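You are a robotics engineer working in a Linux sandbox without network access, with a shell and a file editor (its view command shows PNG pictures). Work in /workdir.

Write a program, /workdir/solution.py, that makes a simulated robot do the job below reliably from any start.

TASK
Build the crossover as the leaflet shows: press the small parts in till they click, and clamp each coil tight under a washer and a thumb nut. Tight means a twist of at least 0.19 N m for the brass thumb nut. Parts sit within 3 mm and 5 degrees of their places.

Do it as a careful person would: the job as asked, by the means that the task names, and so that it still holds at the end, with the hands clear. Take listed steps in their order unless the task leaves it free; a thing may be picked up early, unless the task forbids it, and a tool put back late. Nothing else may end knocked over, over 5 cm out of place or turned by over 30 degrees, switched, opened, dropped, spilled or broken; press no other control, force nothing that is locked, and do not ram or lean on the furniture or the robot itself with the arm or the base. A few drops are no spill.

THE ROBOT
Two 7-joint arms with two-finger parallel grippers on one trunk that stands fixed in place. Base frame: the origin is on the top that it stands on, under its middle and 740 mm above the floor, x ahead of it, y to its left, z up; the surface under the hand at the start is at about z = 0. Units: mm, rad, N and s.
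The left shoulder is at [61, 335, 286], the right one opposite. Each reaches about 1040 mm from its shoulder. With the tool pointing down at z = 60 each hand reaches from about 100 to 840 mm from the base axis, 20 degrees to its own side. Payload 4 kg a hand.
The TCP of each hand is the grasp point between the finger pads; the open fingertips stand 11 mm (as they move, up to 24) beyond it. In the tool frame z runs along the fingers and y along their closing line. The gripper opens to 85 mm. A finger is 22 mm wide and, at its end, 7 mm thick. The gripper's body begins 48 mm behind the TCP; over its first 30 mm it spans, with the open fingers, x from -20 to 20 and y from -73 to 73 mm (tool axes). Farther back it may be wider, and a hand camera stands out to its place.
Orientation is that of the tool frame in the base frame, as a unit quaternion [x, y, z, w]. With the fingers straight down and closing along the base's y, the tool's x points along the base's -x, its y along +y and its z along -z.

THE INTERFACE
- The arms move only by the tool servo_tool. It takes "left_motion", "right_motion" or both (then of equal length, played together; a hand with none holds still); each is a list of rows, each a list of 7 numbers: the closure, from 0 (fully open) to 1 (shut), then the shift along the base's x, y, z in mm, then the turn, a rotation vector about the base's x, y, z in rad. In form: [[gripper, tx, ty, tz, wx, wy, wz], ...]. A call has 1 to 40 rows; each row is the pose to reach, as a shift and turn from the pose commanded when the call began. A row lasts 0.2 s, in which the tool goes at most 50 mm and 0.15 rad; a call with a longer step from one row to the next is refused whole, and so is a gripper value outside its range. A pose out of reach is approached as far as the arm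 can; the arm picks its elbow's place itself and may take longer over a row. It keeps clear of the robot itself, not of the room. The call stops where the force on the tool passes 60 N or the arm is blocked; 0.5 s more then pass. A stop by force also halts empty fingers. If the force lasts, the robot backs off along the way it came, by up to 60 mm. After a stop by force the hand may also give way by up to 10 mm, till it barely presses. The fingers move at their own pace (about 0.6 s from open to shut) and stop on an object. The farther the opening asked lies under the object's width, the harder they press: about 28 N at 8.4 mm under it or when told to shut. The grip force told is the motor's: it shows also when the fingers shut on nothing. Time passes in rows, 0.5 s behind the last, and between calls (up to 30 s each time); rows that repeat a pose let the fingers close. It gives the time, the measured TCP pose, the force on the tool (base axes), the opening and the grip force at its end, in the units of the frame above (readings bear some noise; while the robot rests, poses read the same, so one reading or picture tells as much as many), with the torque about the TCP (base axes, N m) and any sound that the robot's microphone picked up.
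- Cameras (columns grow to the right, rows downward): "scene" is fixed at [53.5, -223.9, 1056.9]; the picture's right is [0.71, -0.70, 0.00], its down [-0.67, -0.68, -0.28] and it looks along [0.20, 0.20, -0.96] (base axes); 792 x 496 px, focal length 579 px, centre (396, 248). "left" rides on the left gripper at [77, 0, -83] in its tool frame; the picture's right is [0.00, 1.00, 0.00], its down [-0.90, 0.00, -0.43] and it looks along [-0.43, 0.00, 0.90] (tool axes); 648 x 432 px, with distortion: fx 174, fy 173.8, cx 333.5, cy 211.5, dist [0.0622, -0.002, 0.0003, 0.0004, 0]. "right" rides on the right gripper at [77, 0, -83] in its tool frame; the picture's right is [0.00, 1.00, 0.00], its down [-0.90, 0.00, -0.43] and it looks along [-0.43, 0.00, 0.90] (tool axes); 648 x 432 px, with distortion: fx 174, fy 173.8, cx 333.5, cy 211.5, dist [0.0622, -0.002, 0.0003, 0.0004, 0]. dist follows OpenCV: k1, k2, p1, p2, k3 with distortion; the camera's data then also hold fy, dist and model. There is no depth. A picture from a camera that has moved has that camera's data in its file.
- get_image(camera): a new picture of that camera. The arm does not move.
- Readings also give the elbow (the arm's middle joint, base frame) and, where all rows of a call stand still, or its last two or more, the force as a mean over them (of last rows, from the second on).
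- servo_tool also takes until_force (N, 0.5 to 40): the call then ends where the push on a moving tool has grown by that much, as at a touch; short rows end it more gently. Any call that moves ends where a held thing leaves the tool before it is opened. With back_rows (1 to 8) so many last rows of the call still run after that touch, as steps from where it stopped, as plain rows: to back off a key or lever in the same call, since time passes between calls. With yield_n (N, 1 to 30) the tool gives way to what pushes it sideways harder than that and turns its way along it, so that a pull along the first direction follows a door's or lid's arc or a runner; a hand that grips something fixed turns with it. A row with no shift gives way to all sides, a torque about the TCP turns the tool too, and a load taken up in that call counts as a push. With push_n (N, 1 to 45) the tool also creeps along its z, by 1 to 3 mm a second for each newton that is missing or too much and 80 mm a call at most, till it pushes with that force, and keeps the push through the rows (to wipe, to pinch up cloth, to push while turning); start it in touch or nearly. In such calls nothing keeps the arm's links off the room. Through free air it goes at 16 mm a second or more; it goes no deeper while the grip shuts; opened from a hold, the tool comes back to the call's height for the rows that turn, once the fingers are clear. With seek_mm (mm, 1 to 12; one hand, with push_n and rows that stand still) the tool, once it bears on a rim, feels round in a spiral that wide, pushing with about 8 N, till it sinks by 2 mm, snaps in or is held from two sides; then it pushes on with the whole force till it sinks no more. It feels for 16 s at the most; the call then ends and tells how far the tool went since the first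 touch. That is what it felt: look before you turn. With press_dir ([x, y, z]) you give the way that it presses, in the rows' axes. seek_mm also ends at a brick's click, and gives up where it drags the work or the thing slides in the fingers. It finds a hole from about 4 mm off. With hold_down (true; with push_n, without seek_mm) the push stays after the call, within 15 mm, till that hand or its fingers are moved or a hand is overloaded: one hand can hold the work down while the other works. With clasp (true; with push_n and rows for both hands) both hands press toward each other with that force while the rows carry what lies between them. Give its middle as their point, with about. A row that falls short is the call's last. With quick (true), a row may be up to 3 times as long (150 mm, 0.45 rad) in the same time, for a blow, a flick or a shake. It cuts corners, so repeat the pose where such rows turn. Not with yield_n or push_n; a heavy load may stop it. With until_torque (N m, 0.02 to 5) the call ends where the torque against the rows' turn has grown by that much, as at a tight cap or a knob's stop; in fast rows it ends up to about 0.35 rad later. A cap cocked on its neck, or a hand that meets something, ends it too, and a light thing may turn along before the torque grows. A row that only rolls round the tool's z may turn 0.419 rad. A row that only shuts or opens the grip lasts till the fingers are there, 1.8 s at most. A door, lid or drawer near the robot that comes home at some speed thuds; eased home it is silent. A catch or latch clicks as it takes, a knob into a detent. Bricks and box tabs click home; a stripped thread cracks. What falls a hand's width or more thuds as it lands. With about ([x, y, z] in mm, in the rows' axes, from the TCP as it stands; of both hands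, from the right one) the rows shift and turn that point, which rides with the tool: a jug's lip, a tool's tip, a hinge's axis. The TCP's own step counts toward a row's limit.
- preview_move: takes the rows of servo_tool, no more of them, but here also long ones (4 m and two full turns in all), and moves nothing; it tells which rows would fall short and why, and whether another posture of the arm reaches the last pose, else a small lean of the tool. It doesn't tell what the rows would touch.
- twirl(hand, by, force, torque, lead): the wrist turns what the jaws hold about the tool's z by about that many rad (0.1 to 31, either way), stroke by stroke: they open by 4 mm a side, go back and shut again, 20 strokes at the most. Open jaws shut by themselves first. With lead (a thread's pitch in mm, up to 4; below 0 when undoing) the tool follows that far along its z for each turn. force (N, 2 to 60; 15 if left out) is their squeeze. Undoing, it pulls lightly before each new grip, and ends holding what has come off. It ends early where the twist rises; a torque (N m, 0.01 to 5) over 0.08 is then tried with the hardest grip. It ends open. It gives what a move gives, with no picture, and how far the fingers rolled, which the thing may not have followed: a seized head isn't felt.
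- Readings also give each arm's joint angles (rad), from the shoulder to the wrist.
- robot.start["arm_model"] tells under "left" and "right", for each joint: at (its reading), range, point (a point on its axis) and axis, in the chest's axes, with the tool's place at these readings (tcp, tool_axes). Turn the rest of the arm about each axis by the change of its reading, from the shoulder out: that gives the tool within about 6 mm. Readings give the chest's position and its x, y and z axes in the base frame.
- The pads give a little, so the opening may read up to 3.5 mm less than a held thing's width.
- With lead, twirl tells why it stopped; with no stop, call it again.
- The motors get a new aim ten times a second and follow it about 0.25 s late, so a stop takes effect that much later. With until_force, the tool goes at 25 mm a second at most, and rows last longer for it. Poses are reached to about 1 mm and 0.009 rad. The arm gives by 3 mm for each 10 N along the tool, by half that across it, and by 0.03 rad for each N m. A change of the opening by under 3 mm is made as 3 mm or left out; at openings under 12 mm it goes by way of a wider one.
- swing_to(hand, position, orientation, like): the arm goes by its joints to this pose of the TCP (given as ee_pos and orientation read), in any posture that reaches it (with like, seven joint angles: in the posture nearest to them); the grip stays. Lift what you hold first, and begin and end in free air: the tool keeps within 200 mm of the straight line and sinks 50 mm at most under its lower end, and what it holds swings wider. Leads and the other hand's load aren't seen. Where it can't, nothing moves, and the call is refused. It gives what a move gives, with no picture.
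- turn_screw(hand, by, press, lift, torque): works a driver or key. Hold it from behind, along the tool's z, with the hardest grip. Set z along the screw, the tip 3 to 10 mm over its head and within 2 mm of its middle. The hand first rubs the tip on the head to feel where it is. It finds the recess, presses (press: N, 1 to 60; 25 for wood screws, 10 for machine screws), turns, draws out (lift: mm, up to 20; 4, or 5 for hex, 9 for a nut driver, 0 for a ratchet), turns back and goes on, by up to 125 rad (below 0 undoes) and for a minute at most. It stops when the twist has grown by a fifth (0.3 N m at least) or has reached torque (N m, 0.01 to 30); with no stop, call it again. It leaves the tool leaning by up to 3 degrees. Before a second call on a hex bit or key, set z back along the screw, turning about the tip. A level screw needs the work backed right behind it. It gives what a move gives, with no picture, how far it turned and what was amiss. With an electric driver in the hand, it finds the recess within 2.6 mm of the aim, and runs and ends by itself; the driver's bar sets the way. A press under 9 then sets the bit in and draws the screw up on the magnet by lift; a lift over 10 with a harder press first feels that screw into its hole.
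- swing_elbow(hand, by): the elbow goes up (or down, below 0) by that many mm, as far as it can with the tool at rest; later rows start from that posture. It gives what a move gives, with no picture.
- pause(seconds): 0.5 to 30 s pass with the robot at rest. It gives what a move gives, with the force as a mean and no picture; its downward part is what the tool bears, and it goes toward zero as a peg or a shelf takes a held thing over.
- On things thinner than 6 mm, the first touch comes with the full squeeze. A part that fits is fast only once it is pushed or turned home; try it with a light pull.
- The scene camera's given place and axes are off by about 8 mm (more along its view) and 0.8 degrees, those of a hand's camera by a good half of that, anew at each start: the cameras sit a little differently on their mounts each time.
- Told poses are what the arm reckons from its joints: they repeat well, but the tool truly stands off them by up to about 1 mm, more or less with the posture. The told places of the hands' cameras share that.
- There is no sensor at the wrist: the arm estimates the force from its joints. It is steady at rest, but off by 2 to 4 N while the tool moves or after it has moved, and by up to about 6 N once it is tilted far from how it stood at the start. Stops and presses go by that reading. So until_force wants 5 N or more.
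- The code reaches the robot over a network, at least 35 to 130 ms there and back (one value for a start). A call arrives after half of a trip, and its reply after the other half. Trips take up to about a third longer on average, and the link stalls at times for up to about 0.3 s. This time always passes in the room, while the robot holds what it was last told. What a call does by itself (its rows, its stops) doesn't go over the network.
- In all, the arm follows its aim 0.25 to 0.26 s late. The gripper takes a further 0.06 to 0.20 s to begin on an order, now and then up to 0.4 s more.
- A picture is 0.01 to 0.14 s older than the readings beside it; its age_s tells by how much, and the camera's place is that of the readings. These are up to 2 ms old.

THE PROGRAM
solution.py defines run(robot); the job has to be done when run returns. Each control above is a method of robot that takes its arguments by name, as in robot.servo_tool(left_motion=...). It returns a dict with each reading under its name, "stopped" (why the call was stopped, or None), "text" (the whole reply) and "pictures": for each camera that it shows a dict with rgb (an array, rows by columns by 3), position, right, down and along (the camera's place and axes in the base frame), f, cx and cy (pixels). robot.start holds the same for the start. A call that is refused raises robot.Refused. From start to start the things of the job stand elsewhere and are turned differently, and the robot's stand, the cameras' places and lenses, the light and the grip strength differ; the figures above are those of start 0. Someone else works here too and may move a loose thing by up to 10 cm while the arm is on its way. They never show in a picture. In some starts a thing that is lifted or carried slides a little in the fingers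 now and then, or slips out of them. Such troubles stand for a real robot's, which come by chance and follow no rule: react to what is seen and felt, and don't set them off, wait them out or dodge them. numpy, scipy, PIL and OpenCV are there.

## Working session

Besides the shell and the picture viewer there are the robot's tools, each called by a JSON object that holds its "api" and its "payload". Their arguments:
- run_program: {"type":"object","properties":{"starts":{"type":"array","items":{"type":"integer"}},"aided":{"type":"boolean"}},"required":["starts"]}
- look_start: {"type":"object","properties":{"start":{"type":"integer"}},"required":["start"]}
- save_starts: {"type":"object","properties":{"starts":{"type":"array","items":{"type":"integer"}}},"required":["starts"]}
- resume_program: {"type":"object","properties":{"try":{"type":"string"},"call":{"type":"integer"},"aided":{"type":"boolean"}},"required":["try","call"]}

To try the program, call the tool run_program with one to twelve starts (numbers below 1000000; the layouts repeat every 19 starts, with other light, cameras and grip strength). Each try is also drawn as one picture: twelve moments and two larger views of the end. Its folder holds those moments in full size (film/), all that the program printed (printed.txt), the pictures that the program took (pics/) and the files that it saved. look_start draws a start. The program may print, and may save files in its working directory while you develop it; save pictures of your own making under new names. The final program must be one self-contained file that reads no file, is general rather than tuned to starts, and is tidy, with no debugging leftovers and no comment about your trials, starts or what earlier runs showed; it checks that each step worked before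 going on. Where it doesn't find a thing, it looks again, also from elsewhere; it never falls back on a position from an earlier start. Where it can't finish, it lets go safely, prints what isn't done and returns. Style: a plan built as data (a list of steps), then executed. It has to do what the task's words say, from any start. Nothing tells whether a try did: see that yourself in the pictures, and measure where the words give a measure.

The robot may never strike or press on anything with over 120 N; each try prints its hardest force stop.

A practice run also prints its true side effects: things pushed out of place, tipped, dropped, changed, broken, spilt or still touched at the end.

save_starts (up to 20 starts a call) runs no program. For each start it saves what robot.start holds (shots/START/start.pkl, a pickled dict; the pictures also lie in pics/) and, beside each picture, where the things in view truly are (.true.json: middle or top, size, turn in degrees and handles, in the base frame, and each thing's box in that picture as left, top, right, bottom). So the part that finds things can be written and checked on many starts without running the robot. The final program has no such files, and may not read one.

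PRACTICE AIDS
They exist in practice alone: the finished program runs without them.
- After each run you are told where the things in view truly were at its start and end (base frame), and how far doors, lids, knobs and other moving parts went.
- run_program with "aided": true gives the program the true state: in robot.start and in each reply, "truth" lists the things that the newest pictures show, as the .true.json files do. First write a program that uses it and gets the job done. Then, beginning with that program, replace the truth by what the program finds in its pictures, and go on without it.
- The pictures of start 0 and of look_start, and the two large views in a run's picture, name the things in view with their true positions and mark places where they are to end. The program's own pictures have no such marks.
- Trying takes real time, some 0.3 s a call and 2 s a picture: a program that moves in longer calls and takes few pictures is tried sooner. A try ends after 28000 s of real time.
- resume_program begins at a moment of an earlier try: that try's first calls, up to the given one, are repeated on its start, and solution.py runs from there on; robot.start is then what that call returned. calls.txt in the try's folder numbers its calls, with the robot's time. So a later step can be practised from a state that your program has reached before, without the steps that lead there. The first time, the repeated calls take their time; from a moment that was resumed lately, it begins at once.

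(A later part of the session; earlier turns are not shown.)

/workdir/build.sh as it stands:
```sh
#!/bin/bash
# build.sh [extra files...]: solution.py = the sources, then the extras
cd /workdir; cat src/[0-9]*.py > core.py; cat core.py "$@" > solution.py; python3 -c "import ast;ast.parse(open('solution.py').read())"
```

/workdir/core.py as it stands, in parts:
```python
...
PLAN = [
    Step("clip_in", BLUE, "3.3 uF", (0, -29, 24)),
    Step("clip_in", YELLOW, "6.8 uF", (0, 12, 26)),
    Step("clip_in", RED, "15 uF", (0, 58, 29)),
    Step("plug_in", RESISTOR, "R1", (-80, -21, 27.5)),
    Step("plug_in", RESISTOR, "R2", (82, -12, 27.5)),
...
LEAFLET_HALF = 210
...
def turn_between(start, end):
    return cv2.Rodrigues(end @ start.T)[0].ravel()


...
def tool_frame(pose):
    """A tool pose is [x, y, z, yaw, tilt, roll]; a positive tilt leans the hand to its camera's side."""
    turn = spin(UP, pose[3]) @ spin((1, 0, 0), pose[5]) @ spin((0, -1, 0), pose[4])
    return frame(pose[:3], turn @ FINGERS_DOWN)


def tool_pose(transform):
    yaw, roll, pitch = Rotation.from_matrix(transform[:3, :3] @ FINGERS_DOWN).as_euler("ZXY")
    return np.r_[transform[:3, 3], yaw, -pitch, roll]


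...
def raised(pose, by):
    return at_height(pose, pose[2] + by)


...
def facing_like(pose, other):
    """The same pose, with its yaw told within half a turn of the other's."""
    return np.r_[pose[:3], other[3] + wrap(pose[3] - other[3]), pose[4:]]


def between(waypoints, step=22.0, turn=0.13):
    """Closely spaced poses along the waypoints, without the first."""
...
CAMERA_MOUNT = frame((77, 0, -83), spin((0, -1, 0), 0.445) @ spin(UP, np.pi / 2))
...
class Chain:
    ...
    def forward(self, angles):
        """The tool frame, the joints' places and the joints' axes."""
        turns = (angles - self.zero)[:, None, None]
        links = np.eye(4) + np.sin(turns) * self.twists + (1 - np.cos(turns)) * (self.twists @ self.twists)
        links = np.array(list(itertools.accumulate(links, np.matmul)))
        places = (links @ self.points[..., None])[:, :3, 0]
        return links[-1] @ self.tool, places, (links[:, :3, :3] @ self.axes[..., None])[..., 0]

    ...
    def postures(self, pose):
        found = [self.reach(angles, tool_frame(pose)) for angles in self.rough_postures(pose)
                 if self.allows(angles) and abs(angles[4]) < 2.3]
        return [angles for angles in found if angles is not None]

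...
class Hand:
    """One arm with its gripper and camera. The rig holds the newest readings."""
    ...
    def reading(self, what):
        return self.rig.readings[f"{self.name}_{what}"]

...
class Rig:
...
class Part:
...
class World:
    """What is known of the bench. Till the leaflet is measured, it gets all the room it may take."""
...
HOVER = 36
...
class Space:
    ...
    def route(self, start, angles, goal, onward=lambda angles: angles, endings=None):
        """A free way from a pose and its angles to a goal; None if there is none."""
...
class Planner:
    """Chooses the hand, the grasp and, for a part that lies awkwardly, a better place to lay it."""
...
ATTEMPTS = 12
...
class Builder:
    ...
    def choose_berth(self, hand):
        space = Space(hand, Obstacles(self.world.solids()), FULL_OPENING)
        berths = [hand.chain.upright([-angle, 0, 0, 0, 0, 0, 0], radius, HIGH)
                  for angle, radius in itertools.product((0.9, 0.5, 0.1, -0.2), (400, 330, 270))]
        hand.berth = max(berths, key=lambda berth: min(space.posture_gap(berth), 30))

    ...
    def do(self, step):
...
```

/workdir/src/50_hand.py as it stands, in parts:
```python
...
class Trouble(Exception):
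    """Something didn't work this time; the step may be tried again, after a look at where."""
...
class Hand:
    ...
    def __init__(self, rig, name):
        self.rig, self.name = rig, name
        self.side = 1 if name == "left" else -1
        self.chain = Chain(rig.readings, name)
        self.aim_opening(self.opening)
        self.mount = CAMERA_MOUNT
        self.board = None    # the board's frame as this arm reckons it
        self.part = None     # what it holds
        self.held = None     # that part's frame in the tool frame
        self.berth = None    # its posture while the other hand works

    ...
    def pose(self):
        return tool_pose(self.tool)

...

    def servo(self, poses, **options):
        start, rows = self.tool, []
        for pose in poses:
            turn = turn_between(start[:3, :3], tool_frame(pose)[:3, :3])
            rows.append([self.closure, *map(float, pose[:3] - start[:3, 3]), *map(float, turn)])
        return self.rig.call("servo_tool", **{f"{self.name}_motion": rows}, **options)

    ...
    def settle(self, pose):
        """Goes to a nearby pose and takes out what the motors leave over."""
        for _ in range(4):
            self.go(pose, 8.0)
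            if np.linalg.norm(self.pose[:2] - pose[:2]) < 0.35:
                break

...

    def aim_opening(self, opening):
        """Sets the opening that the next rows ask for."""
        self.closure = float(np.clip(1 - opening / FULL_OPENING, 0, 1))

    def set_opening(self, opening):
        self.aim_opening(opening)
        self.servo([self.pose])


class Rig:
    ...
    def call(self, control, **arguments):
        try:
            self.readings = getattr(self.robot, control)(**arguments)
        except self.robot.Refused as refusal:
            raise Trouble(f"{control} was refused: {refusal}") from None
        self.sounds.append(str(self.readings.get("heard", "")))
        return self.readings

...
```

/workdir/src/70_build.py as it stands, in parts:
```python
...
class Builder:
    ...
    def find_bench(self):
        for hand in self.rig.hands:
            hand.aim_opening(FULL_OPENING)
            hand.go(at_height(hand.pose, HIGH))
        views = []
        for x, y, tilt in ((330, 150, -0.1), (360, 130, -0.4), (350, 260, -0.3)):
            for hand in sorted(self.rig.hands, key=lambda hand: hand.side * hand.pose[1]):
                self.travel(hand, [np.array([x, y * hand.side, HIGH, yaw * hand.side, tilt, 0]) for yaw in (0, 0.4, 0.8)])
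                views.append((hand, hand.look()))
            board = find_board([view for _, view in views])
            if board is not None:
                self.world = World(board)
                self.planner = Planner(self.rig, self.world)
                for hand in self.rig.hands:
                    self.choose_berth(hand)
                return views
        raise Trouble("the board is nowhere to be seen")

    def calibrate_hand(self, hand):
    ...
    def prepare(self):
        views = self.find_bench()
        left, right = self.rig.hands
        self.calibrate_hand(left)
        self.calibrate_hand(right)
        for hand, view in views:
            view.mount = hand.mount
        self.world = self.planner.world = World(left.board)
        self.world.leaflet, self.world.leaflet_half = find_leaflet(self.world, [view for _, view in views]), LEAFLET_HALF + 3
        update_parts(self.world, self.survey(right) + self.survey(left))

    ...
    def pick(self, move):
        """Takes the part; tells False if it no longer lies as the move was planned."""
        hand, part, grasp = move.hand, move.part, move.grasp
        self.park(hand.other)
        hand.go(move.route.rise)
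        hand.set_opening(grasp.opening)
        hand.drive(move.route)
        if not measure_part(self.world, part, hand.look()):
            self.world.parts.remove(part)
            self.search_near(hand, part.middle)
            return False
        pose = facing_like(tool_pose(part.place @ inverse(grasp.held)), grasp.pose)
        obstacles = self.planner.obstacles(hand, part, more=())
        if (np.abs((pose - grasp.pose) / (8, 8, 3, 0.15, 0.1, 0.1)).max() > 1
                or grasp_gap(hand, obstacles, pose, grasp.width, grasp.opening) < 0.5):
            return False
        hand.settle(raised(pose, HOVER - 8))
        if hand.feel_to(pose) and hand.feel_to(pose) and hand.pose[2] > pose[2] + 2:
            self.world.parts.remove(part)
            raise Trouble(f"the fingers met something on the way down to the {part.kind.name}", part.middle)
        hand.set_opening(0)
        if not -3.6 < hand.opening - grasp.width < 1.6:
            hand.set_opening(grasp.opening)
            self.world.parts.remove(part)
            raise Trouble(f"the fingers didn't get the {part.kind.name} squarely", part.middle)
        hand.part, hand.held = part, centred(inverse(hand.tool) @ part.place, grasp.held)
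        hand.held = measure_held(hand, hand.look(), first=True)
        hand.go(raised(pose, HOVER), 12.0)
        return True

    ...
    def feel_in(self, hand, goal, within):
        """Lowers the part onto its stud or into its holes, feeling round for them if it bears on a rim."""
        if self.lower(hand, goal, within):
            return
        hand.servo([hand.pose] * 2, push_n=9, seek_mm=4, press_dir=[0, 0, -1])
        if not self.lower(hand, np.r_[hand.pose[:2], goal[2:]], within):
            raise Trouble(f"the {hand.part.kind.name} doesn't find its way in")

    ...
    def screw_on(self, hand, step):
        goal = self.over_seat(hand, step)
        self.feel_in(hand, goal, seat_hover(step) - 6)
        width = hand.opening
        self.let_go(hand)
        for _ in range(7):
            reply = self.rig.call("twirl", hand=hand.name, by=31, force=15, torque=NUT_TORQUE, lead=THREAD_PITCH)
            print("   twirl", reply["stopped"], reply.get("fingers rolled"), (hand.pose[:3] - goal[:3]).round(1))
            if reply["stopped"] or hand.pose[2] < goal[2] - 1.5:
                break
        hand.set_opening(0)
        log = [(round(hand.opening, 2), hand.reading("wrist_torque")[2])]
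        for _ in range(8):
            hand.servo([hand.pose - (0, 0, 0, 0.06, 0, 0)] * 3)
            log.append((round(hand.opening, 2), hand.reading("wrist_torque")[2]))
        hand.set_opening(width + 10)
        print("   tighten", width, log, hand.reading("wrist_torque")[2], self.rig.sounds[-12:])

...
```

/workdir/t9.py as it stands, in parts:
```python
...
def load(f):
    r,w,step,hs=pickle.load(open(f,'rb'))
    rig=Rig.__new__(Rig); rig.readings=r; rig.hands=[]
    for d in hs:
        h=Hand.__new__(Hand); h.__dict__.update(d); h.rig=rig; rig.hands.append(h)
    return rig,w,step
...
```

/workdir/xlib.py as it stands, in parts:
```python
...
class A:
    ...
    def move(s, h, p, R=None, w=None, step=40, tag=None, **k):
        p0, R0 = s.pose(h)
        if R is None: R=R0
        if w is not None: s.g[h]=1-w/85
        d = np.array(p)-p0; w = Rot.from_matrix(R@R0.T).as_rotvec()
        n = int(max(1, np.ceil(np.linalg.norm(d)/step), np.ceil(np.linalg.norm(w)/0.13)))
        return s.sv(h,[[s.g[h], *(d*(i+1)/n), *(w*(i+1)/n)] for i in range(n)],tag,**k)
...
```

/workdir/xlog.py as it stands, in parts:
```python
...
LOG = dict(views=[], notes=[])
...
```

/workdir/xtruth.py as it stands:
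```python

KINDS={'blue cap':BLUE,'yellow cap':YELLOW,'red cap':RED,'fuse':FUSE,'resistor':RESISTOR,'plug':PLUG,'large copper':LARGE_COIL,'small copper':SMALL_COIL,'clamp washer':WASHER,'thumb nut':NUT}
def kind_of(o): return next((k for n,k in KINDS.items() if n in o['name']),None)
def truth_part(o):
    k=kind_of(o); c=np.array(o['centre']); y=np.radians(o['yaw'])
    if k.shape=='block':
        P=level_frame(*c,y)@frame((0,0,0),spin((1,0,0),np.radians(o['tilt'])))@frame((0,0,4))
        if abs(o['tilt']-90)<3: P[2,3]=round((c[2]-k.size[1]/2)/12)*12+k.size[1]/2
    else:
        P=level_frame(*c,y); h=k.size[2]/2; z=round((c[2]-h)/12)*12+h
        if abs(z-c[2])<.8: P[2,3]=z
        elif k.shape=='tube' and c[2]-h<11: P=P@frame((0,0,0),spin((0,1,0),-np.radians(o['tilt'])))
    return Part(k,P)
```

View /workdir/runs/015_start1/film.png

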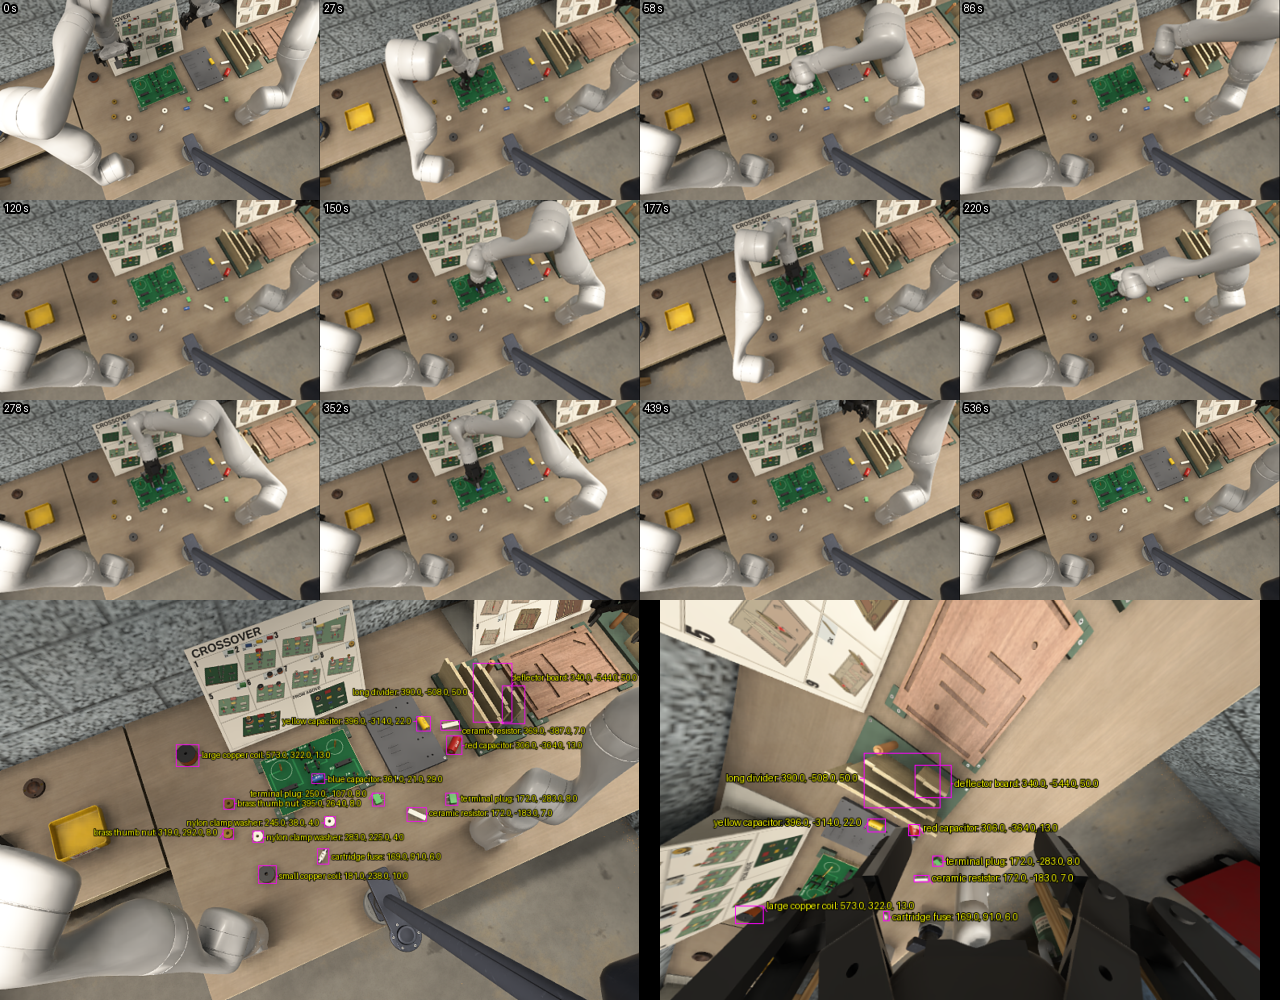

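```bash
cd /workdir; sed -n 62,84p runs/015_start1/calls.txt | tr '\n' ';'; cat >> xlog.py <<'E'
_TR = open('trace.txt', 'w'); _N = [0]
_call = Rig.call
def _call2(self, control, **a):
    _N[0] += 1
    try: r = _call(self, control, **a)
    except Trouble as e:
        print(_N[0], control, 'REFUSED', e, file=_TR, flush=True); raise
    h = next(x for x in self.hands if a.get('hand') == x.name or f'{x.name}_motion' in a)
    f = sys._getframe(1); chain = []
    while f and len(chain) < 5: chain.append(f.f_code.co_name); f = f.f_back
    rows = a.get(f'{h.name}_motion')
    print(_N[0], f"{r['time']:.1f}", h.name[0], '<'.join(c for c in chain if c[0] != '_'), rows and (len(rows), np.array(rows[-1])), {k: v for k, v in a.items() if k in ('until_force', 'push_n', 'seek_mm', 'until_torque')} or '',
          '->', h.pose, 'w', h.opening, 'F', h.reading('contact_force'), 'Tz', h.reading('wrist_torque')[2], r['stopped'] or '', r.get('heard') or '',
          {k: v for k, v in r.items() if k not in KNOWN} or '', file=_TR, flush=True)
    return r
KNOWN = {f'{h}_{k}' for h in ('left', 'right') for k in ('ee_pos', 'orientation', 'contact_force', 'wrist_torque', 'grip_width', 'grasp_force', 'joint angles', 'elbow')} | {'time', 'stopped', 'text', 'pictures', 'truth', 'chest position', 'chest axes', 'heard'}
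Rig.call = _call2
_look2 = Hand.look
def _logged_look2(self):
    _N[0] += 1; v = _look2(self); LOG['views'][-1].update(call=_N[0], caller=sys._getframe(1).f_code.co_name); return v
Hand.look = _logged_look2
E
cat > xres.py <<'E'

def resume_builder(robot, log):
    robot.start.setdefault('arm_model', log['arm_model'])
    b = Builder(robot)
    for h in b.rig.hands: h.mount, h.board = log['cal'][h.name]
    b.world = World(b.rig.hands[0].board); b.planner = Planner(b.rig, b.world)
    for h in b.rig.hands: b.choose_berth(h)
    b.world.leaflet, b.world.leaflet_half = log['leaflet'], LEAFLET_HALF + 3
    kinds = {s.kind.name: s.kind for s in PLAN}
    for name, place, fitting in log['parts']:
        p = Part(kinds[name], place); p.fitting = fitting; b.world.parts.append(p)
    return b
E
cat > mkres.py <<'E'
"""mkres.py RUN CALL: writes xstate.py, the state of a run after a call that was a picture"""
import pickle,sys,base64
L=pickle.load(open(f'runs/{sys.argv[1]}/log.pkl','rb')); call=int(sys.argv[2])
v=[v for v in L['views'] if v.get('call',0)>=call][0] if 'call' in L['views'][0] else L['views'][22]
d=dict(arm_model=L['start']['arm_model'],cal=L['cal'],leaflet=L['leaflet'],parts=v['parts'],step=v['step'])
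print('from view at call',v.get('call'),'step',v['step'],v['caller'])
open('xstate.py','w').write(f"\nimport pickle,base64\nSTATE = pickle.loads(base64.b64decode({base64.b64encode(pickle.dumps(d))!r}))\n")
E
python3 mkres.py 015_start1 53
cat > x7.py <<'E'

def _run(robot):
    b = resume_builder(robot, STATE)
    global ATTEMPTS; ATTEMPTS = 1
    b.do(PLAN[0])
E
./build.sh xtruth.py xlog.py xaid.py xres.py xstate.py x7.py
```

```text
62 134.7 s servo_tool;63 136.9 s servo_tool;64 138.1 s servo_tool;65 138.2 s get_image;66 139.4 s servo_tool;67 140.5 s servo_tool;68 142.6 s swing_to;69 143.6 s servo_tool;70 143.7 s get_image;71 144.5 s servo_tool;72 145.3 s servo_tool;73 146.1 s servo_tool;74 146.9 s servo_tool;75 148.7 s servo_tool;76 150.3 s servo_tool;77 151.5 s servo_tool;78 152.3 s servo_tool;79 154.4 s servo_tool;80 158.6 s swing_to;81 162.9 s swing_to;82 163.7 s servo_tool;83 164.9 s servo_tool;84 167.7 s swing_to;from view at call None step 0 pick
```

{"api": "resume_program", "payload": {"try": "015_start1", "call": 53, "aided": true}}

```text
start 1: the program crashed; ended at 158 s after 28 calls; force stops 0; side effects: none; picture: runs/016_start1/film.png
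truly, at the start (base frame, mm): large copper coil middle [573.0, 322.0, 13.0], turned 1.0 degrees; nylon clamp washer middle [283.0, 225.0, 4.0], turned -77.0 degrees; small copper coil middle [181.0, 238.0, 10.0], turned 122.0 degrees; nylon clamp washer middle [245.0, 38.0, 4.0], turned -25.0 degrees; brass thumb nut middle [395.0, 264.0, 8.0], turned -106.0 degrees; brass thumb nut middle [319.0, 292.0, 8.0], turned 85.0 degrees; red capacitor middle [306.0, -364.0, 13.0], turned -52.0 degrees; yellow capacitor middle [396.0, -314.0, 22.0], turned -177.0 degrees; blue capacitor middle [210.0, -73.0, 8.0], turned 83.0 degrees; cartridge fuse middle [169.0, 91.0, 6.0], turned 129.0 degrees; ceramic resistor middle [369.0, -387.0, 7.0], turned -100.0 degrees; ceramic resistor middle [172.0, -183.0, 7.0], turned -140.0 degrees; terminal plug middle [172.0, -283.0, 8.0], turned -18.0 degrees; terminal plug middle [250.0, -107.0, 8.0], turned 179.0 degrees; leaflet middle [633.0, 0.0, 133.0], turned -90.0 degrees; spine board middle [390.0, -436.0, 50.0], turned 0.0 degrees
truly, at the end (base frame, mm): large copper coil middle [573.0, 322.0, 13.0], turned 1.0 degrees; nylon clamp washer middle [283.0, 225.0, 4.0], turned -77.0 degrees; small copper coil middle [181.0, 238.0, 10.0], turned 122.0 degrees; nylon clamp washer middle [245.0, 38.0, 4.0], turned -25.0 degrees; brass thumb nut middle [395.0, 264.0, 8.0], turned -106.0 degrees; brass thumb nut middle [319.0, 292.0, 8.0], turned 85.0 degrees; red capacitor middle [306.0, -364.0, 13.0], turned -52.0 degrees; yellow capacitor middle [396.0, -314.0, 22.0], turned -177.0 degrees; blue capacitor middle [361.0, 21.0, 24.0], turned 90.0 degrees; cartridge fuse middle [169.0, 91.0, 6.0], turned 129.0 degrees; ceramic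 resistor middle [369.0, -387.0, 7.0], turned -100.0 degrees; ceramic resistor middle [172.0, -183.0, 7.0], turned -140.0 degrees; terminal plug middle [172.0, -283.0, 8.0], turned -18.0 degrees; terminal plug middle [250.0, -107.0, 8.0], turned 179.0 degrees; crossover board middle [390.0, 20.0, 27.0], turned -90.0 degrees; leaflet middle [633.0, 0.0, 133.0], turned -90.0 degrees
-- 0 blue capacitor t=112 view 0 call 0
   pick right at [210. -73.   8.] yaw/tilt [1.45 0.  ] w 16 rank 4.9 rest None
   held off [-0.09  0.01 -0.  ] yaw 83.0 tilt 1 w 16.0
   held off [-0.65  0.75  0.5 ] yaw 90.0 tilt 2 w 16.0
3.3 uF: the right hand fell short
real 31 s; sounds ['snap']
Traceback (most recent call last):
  File "solution.py", line 1425, in run
    _run(robot)
    ~~~~^^^^^^^
  File "solution.py", line 1508, in _run
    b.do(PLAN[0])
    ~~~~^^^^^^^^^
  File "solution.py", line 1414, in _do2
    STEP[0] = PLAN.index(step); print(f"-- {STEP[0]} {step.kind.name} t={self.rig.readings['time']:.0f} view {len(LOG['views'])} call {len(self.rig.sounds)}"); _do(self, step)
                                                                                                                                                                ~~~^^^^^^^^^^^^
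  File "solution.py", line 1348, in do
    raise Trouble(f"the {step.kind.name} could not be fitted")
<run_path>.Trouble: the blue capacitor could not be fitted
```

```bash
cd /workdir; cat runs/016*/trace.txt | cut -c1-260
```

```text
1 120.2 l swing<drive<park<pick None  -> [310.1  642.3  333.8   -2.24  -0.     0.  ] w 85.3 F [1.1, 0.5, 0.6] Tz -0.1   
2 121.0 r servo<go<pick<try_step (1, array([0., 0., 0., 0., 0., 0., 0.]))  -> [ 310.   -642.1   334.4     2.24   -0.     -0.  ] w 85.3 F [0.3, 2.9, 1.3] Tz 0.07   {'left_mean force': [1.06, 0.62, 0.65], 'right_mean force': [0.32, 2.95, 1.29], "right joints all
3 122.5 r servo<set_opening<pick<try_step (1, array([0.65, 0.  , 0.  , 0.  , 0.  , 0.  , 0.  ]))  -> [ 310.   -642.1   334.4     2.24   -0.     -0.  ] w 30.4 F [0.3, 2.9, 1.3] Tz 0.08   {'left_mean force': [1.12, 0.61, 0.64], 'right_mean force': [0.31, 2.93, 1
4 127.2 r swing<drive<pick<try_step None  -> [ 433.4  -302.1   196.6     1.84   -0.      0.  ] w 30.4 F [0.7, -0.4, 1.1] Tz 0.01   
5 131.8 r swing<drive<pick<try_step None  -> [210.4  -72.7   95.2    1.45  -0.    -0.  ] w 30.4 F [0.5, 0.1, 2.4] Tz 0.06   
6 132.9 r servo<go<drive<pick (2, array([  0.65,  -0.4 ,  -0.3 , -29.98,   0.  ,   0.  ,  -0.  ]))  -> [209.3  -73.6   64.9    1.44   0.    -0.  ] w 30.4 F [-0.8, 1.6, 0.9] Tz 0.09   {"right joints allow a turn about the tool's z of": [1.396, -6.283]}
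8 133.8 r servo<go<settle<pick (1, array([ 0.65,  0.7 ,  0.6 , -7.68, -0.  ,  0.  ,  0.  ]))  -> [210.7  -73.    57.8    1.45  -0.     0.  ] w 30.4 F [-0.8, 1.7, -0.7] Tz 0.05   {"right joints allow a turn about the tool's z of": [1.396, -6.283]}
9 134.6 r servo<go<settle<pick (1, array([ 0.65, -0.7 ,  0.  , -0.58,  0.  , -0.  , -0.  ]))  -> [209.3  -72.3   56.5    1.45  -0.     0.  ] w 30.4 F [-0.1, 1.1, -1.0] Tz 0.04   {"right joints allow a turn about the tool's z of": [1.396, -6.283]}
10 135.4 r servo<go<settle<pick (1, array([ 0.65,  0.7 , -0.7 ,  0.72, -0.  , -0.  , -0.  ]))  -> [210.7  -73.3   57.9    1.45   0.    -0.01] w 30.4 F [-1.2, 0.8, -1.3] Tz 0.08   {"right joints allow a turn about the tool's z of": [1.396, -6.283]}
11 136.2 r servo<go<settle<pick (1, array([ 0.65, -0.7 ,  0.3 , -0.68, -0.  ,  0.01, -0.  ]))  -> [209.4  -73.3   56.5    1.44  -0.     0.  ] w 30.4 F [-1.4, -0.3, 0.0] Tz 0.04   {"right joints allow a turn about the tool's z of": [1.396, -6.283]}
12 138.2 r servo<feel_to<pick<try_step (7, array([  0.65,   0.6 ,   0.3 , -27.28,   0.  ,  -0.  ,   0.01])) {'until_force': 10} -> [210.1  -73.    29.5    1.45  -0.     0.  ] w 30.4 F [0.6, 1.5, 2.5] Tz 0.04   {"right joints allow a turn about the tool's z of"
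13 139.4 r servo<set_opening<pick<try_step (1, array([1., 0., 0., 0., 0., 0., 0.]))  -> [210.1  -72.7   29.6    1.45  -0.    -0.  ] w 16.0 F [0.8, 2.0, 2.2] Tz 0.0   {'left_mean force': [1.0, 0.57, 0.63], 'right_mean force': [0.83, 1.83, 2.23], "right joints a
15 140.8 r servo<go<pick<try_step (3, array([ 1.  , -0.1 , -0.3 , 35.62,  0.  ,  0.  , -0.  ]))  -> [210.2  -73.8   65.2    1.45  -0.    -0.  ] w 16.0 F [-0.1, 1.3, -0.4] Tz 0.02   {"right joints allow a turn about the tool's z of": [1.396, -6.283]}
16 141.8 r servo<go<drive<carry<over_seat (2, array([ 1.  ,  0.  ,  0.  , 36.42,  0.  ,  0.  ,  0.  ]))  -> [210.3  -72.8  102.3    1.45  -0.    -0.  ] w 16.0 F [-1.7, 1.0, -0.4] Tz 0.06   {"right joints allow a turn about the tool's z of": [1.396, -6.283]}
17 143.9 r swing<drive<carry<over_seat<clip_in None  -> [361.4   20.3  101.5    1.56  -0.    -0.  ] w 16.0 F [-1.2, 0.9, -0.4] Tz 0.03   
18 144.9 r servo<go<drive<carry<over_seat (2, array([  1.  ,  -0.53,   0.16, -37.79,   0.  ,   0.  ,   0.  ]))  -> [359.8   20.5   63.1    1.57   0.     0.01] w 16.0 F [0.9, 2.1, 0.1] Tz 0.08   {"right joints allow a turn about the tool's z of": [1.571, -6.283
20 145.8 r servo<go<settle<over_seat<clip_in (1, array([ 1.  ,  1.07, -0.04, -2.39, -0.  , -0.01, -0.  ]))  -> [361.3   21.4   61.6    1.57  -0.    -0.  ] w 16.0 F [0.8, 1.0, 0.7] Tz 0.01   {"right joints allow a turn about the tool's z of": [1.571, -6.283]}
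21 146.6 r servo<go<settle<over_seat<clip_in (1, array([ 1.  , -0.43, -0.94, -0.89,  0.  ,  0.  , -0.01]))  -> [360.9   20.3   60.5    1.56  -0.    -0.  ] w 16.0 F [-0.2, 0.9, 1.7] Tz 0.02   {"right joints allow a turn about the tool's z of": [1.571, -6.283]}
22 148.4 r servo<feel_to<lower<clip_in<try_step (6, array([  1.  ,  -0.03,   0.16, -12.79,   0.  ,   0.  ,   0.  ])) {'until_force': 10} -> [360.7   20.5   50.9    1.57  -0.    -0.  ] w 16.0 F [-2.8, -0.1, 7.8] Tz -0.01   {"right joints allow a turn about the 
23 150.0 r servo<set_opening<let_go<clip_in<try_step (1, array([0.71, 0.  , 0.  , 0.  , 0.  , 0.  , 0.  ]))  -> [360.6   20.5   50.8    1.57  -0.    -0.  ] w 24.8 F [-1.5, 1.0, 1.3] Tz 0.02   {'left_mean force': [0.96, 0.64, 0.66], 'right_mean force': [-1.56, 
24 151.2 r servo<go<press_home<clip_in<try_step (3, array([ 0.71,  0.  ,  0.  , 30.  ,  0.  ,  0.  ,  0.  ]))  -> [360.9   19.5   77.8    1.57  -0.    -0.  ] w 24.8 F [-2.9, 1.7, -0.1] Tz 0.06   {"right joints allow a turn about the tool's z of": [1.571, -6.28
25 152.5 r servo<go<press_home<clip_in<try_step (1, array([ 1.  , -0.03,  0.65,  2.4 ,  0.  ,  0.  ,  0.  ]))  -> [360.9   20.5   80.2    1.57   0.     0.01] w 0.0 F [-2.2, 1.0, -0.2] Tz 0.02   {"right joints allow a turn about the tool's z of": [1.571, -6.283
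26 153.5 r servo<go<settle<press_home<clip_in (2, array([  1.  ,  -0.03,  -0.35, -13.  ,  -0.  ,  -0.01,   0.  ]))  -> [360.7   20.4   66.7    1.57  -0.    -0.  ] w 0.0 F [-0.4, 0.8, 1.0] Tz 0.01   {"right joints allow a turn about the tool's z of": [1.571, -6
27 156.7 r servo<feel_to<press_home<clip_in<try_step (13, array([  1.  ,   0.17,  -0.25, -19.1 ,   0.  ,   0.  ,   0.  ])) {'until_force': 22} -> [361.7   20.9   54.8    1.57   0.    -0.  ] w 0.0 F [-1.7, -0.1, 16.4] Tz 0.05  snap {"right joints allow a turn a
28 157.9 r servo<go<try_step<do (3, array([ 1.,  0.,  0., 36.,  0.,  0.,  0.]))  -> [361.1   19.8   84.6    1.57   0.    -0.  ] w 0.0 F [-2.0, 2.2, 1.1] Tz 0.04   {"right joints allow a turn about the tool's z of": [1.571, -6.283]}
```

```bash
cd /workdir; python3 - <<'E'
p='src/50_hand.py'; s=open(p).read()
i=s.index('    def servo(self'); j=s.index('    def aim_opening')
s=s[:i]+'''    def call(self, control, target=None, **arguments):
        """Calls a control that moves this hand; rows count from its target, or from where it stopped."""
        reply = self.rig.call(control, **arguments)
        self.aim = self.tool if reply["stopped"] or target is None else target
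        return reply

    def servo(self, poses, **options):
        targets = [tool_frame(pose) for pose in poses]
        rows = [[self.closure, *(target[:3, 3] - self.aim[:3, 3]).tolist(),
                 *turn_between(self.aim[:3, :3], target[:3, :3]).tolist()] for target in targets]
        return self.call("servo_tool", targets[-1], **{f"{self.name}_motion": rows}, **options)

    def rows_to(self, pose, step):
        start = tool_pose(self.aim)
        poses = between([start, facing_like(pose, start)], step)
        return [poses[first:first + 20] for first in range(0, len(poses), 20)]

    def check(self, reply):
        if reply["stopped"]:
            raise Trouble(f"the {self.name} hand stopped: {reply['stopped']}")

    def go(self, pose, step=22.0):
        """Goes straight to a pose through free air."""
        for _ in range(3):
            for poses in self.rows_to(pose, step):
                self.check(self.servo(poses))
            if np.linalg.norm(self.pose[:3] - pose[:3]) < 1.3:
                return
            self.aim = self.tool
        if np.linalg.norm(self.pose[:3] - pose[:3]) > 4:
            raise Trouble(f"the {self.name} hand fell short")

    def swing(self, angles, tool=None):
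        """Goes by the joints to a posture, in stages that keep it on the straight line between the angles."""
        stages = np.linspace(self.angles, angles, 2 + int(np.abs(angles - self.angles)[:6].max() / 1.2))[1:]
        targets = [self.chain.forward(stage)[0] for stage in stages]
        targets[-1] = targets[-1] if tool is None else tool
        for stage, target in zip(stages, targets):
            self.check(self.call("swing_to", target, hand=self.name, position=target[:3, 3].tolist(),
                                 orientation=Rotation.from_matrix(target[:3, :3]).as_quat().tolist(),
                                 like=stage.tolist()))

    def drive(self, route, opening=None):
        """Follows a route; an empty hand may take another opening once it has risen."""
        if route.rise[2] > self.pose[2] + 1:
            self.go(route.rise)
        if opening is not None:
            self.set_opening(opening)
        for angles in route.postures[:-1]:
            self.swing(angles)
        self.swing(route.postures[-1], tool_frame(route.above))
        if route.goal[2] < route.above[2] - 1:
            self.go(route.goal)

    def feel_to(self, pose, force=10, step=4.0):
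        """Goes to a nearby pose but stops at a touch; tells whether it touched."""
        return any(self.servo(poses, until_force=force)["stopped"] for poses in self.rows_to(pose, step))

'''+s[j:]
s=s.replace("        self.servo([self.pose])","        self.servo([tool_pose(self.aim)])")
s=s.replace("        self.mount = CAMERA_MOUNT\n","        self.aim = self.tool  # the frame from which the next rows count\n        self.mount = CAMERA_MOUNT\n")
open(p,'w').write(s)
p='src/70_build.py'; s=open(p).read()
s=s.replace('''        hand.go(move.route.rise)
        hand.set_opening(grasp.opening)
        hand.drive(move.route)
''','''        hand.drive(move.route, grasp.opening)
''')
s=s.replace("        hand.settle(raised(pose, HOVER - 8))\n","        hand.go(raised(pose, HOVER - 8))\n").replace("hand.settle(","hand.go(")
s=s.replace('self.rig.call("twirl", hand','hand.call("twirl", hand')
s=s.replace("hand.servo([hand.pose - (0, 0, 0, 0.06, 0, 0)] * 3)","hand.servo([tool_pose(hand.aim) - (0, 0, 0, 0.06, 0, 0)] * 3)")
s=s.replace('''hand.servo([hand.pose] * 2, push_n=9, seek_mm=4, press_dir=[0, 0, -1])
''','''hand.servo([tool_pose(hand.aim)] * 2, push_n=9, seek_mm=4, press_dir=[0, 0, -1])
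        hand.aim = hand.tool
''')
s=s.replace('''        self.calibrate_hand(left)
        self.calibrate_hand(right)
        for hand, view in views:
            view.mount = hand.mount
''','''        close = self.calibrate_hand(left) + self.calibrate_hand(right)
        for hand, view in views:
            view.mount = hand.mount
''').replace("[view for _, view in views]), LEAFLET_HALF + 3","close + [view for _, view in views]), LEAFLET_HALF + 3")
open(p,'w').write(s)
s=open('xlog.py').read()
s=s.replace("if k not in KNOWN}","if k not in KNOWN and 'mean' not in k and 'allow' not in k}").replace("len(chain) < 5","len(chain) < 6").replace("if c[0] != '_')","if c[0] not in '_<' and c not in ('call', 'servo'))").replace(" call {len(self.rig.sounds)}"," call {_N[0]}")
open('xlog.py','w').write(s)
E
export OPENBLAS_NUM_THREADS=1; ./build.sh; python3 fake.py 0 3 | tail -1; ./build.sh xtruth.py xlog.py xaid.py
```

```text
3 0 18s sim 701 calls 393 pics 91 prep 0s/21p r:blue l:yell *l:red l:red *l:resi l:resi *r:resi l:resi *l:fuse(t-0.3 r0.7) l:fuse *l:term[8s] l:term *r:term l:term l:larg l:smal l:wash l:wash l:thum *r:thum r:thum
```

{"api": "run_program", "payload": {"starts": [1], "aided": true}}

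```text
start 1: the program ran to its end; ended at 225 s after 140 calls; force stops 0; side effects: xo red is still touched; picture: runs/017_start1/film.png
truly, at the start (base frame, mm): large copper coil middle [573.0, 322.0, 13.0], turned 1.0 degrees; nylon clamp washer middle [283.0, 225.0, 4.0], turned -77.0 degrees; small copper coil middle [181.0, 238.0, 10.0], turned 122.0 degrees; nylon clamp washer middle [245.0, 38.0, 4.0], turned -25.0 degrees; brass thumb nut middle [395.0, 264.0, 8.0], turned -106.0 degrees; brass thumb nut middle [319.0, 292.0, 8.0], turned 85.0 degrees; red capacitor middle [306.0, -364.0, 13.0], turned -52.0 degrees; yellow capacitor middle [396.0, -314.0, 22.0], turned -177.0 degrees; blue capacitor middle [210.0, -73.0, 8.0], turned 83.0 degrees; cartridge fuse middle [169.0, 91.0, 6.0], turned 129.0 degrees; ceramic resistor middle [369.0, -387.0, 7.0], turned -100.0 degrees; ceramic resistor middle [172.0, -183.0, 7.0], turned -140.0 degrees; terminal plug middle [172.0, -283.0, 8.0], turned -18.0 degrees; terminal plug middle [250.0, -107.0, 8.0], turned 179.0 degrees; leaflet middle [633.0, 0.0, 133.0], turned -90.0 degrees; spine board middle [390.0, -436.0, 50.0], turned 0.0 degrees
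truly, at the end (base frame, mm): large copper coil middle [573.0, 322.0, 13.0], turned 1.0 degrees; nylon clamp washer middle [283.0, 225.0, 4.0], turned -77.0 degrees; nylon clamp washer middle [245.0, 38.0, 4.0], turned -25.0 degrees; brass thumb nut middle [395.0, 264.0, 8.0], turned -106.0 degrees; brass thumb nut middle [319.0, 292.0, 8.0], turned 85.0 degrees; red capacitor middle [306.0, -364.0, 84.0], turned -52.0 degrees; yellow capacitor middle [402.0, 20.0, 26.0], turned -90.0 degrees; blue capacitor middle [361.0, 21.0, 24.0], turned 90.0 degrees; cartridge fuse middle [169.0, 91.0, 6.0], turned 129.0 degrees; ceramic resistor middle [369.0, -387.0, 7.0], turned -100.0 degrees; ceramic resistor middle [172.0, -183.0, 7.0], turned -140.0 degrees; terminal plug middle [172.0, -283.0, 8.0], turned -18.0 degrees; spine board middle [390.0, -436.0, 50.0], turned 0.0 degrees; end board middle [390.0, -472.0, 50.0], turned 0.0 degrees; long divider middle [390.0, -508.0, 50.0], turned 0.0 degrees; deflector board middle [340.0, -544.0, 50.0], turned 0.0 degrees
-- 0 blue capacitor t=112 view 22 call 53
   pick right at [210. -73.   8.] yaw/tilt [1.45 0.  ] w 16 rank 4.9 rest None
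   held off [ 0.16 -0.02  0.  ] yaw 83.0 tilt 2 w 16.0
   held off [-0.17  0.11  0.3 ] yaw 90.0 tilt 2 w 16.0
   seated (array([-0.11,  1.08,  0.21]), 90.0, 8) ['snap']
-- 1 yellow capacitor t=154 view 26 call 77
   pick right at [ 396. -314.   22.] yaw/tilt [-3.09  0.  ] w 20 rank 4.8 rest None
   held off [ 0.01 -0.24 -0.  ] yaw -177.0 tilt 1 w 20.0
   held off [-0.49 -0.12  0.5 ] yaw -90.0 tilt 1 w 20.0
   seated (array([-0.11,  0.07,  0.21]), -90.0, 5) ['snap']
-- 2 red capacitor t=188 view 30 call 101
   pick left at [ 306. -364.   13.] yaw/tilt [-0.91  0.3 ] w 26 rank 4.3 rest [ 221. -340.]
   held off [ 0.62 -0.52  0.  ] yaw -52.0 tilt 26 w 25.6
15 uF: swing_to was refused: it found no way there; nothing moved
15 uF: swing_to was refused: it found no way there; nothing moved
15 uF: swing_to was refused: it found no way there; nothing moved
15 uF: swing_to was refused: it found no way there; nothing moved
15 uF: swing_to was refused: it found no way there; nothing moved
15 uF: swing_to was refused: it found no way there; nothing moved
15 uF: swing_to was refused: it found no way there; nothing moved
15 uF: swing_to was refused: it found no way there; nothing moved
15 uF: swing_to was refused: it found no way there; nothing moved
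15 uF: swing_to was refused: it found no way there; nothing moved
15 uF: swing_to was refused: it found no way there; nothing moved
15 uF: swing_to was refused: it found no way there; nothing moved
Stopped: the red capacitor could not be fitted
swing_to was refused: it found no way there; nothing moved
Not done: red capacitor at 15 uF
Not done: resistor at R1
Not done: resistor at R2
Not done: fuse at 2 A
Not done: terminal plug at IN
Not done: terminal plug at OUT
Not done: large coil at left stud
Not done: small coil at right stud
Not done: washer at left stud
Not done: washer at right stud
Not done: thumb nut at left stud
Not done: thumb nut at right stud
real 211 s; sounds ['snap']
```

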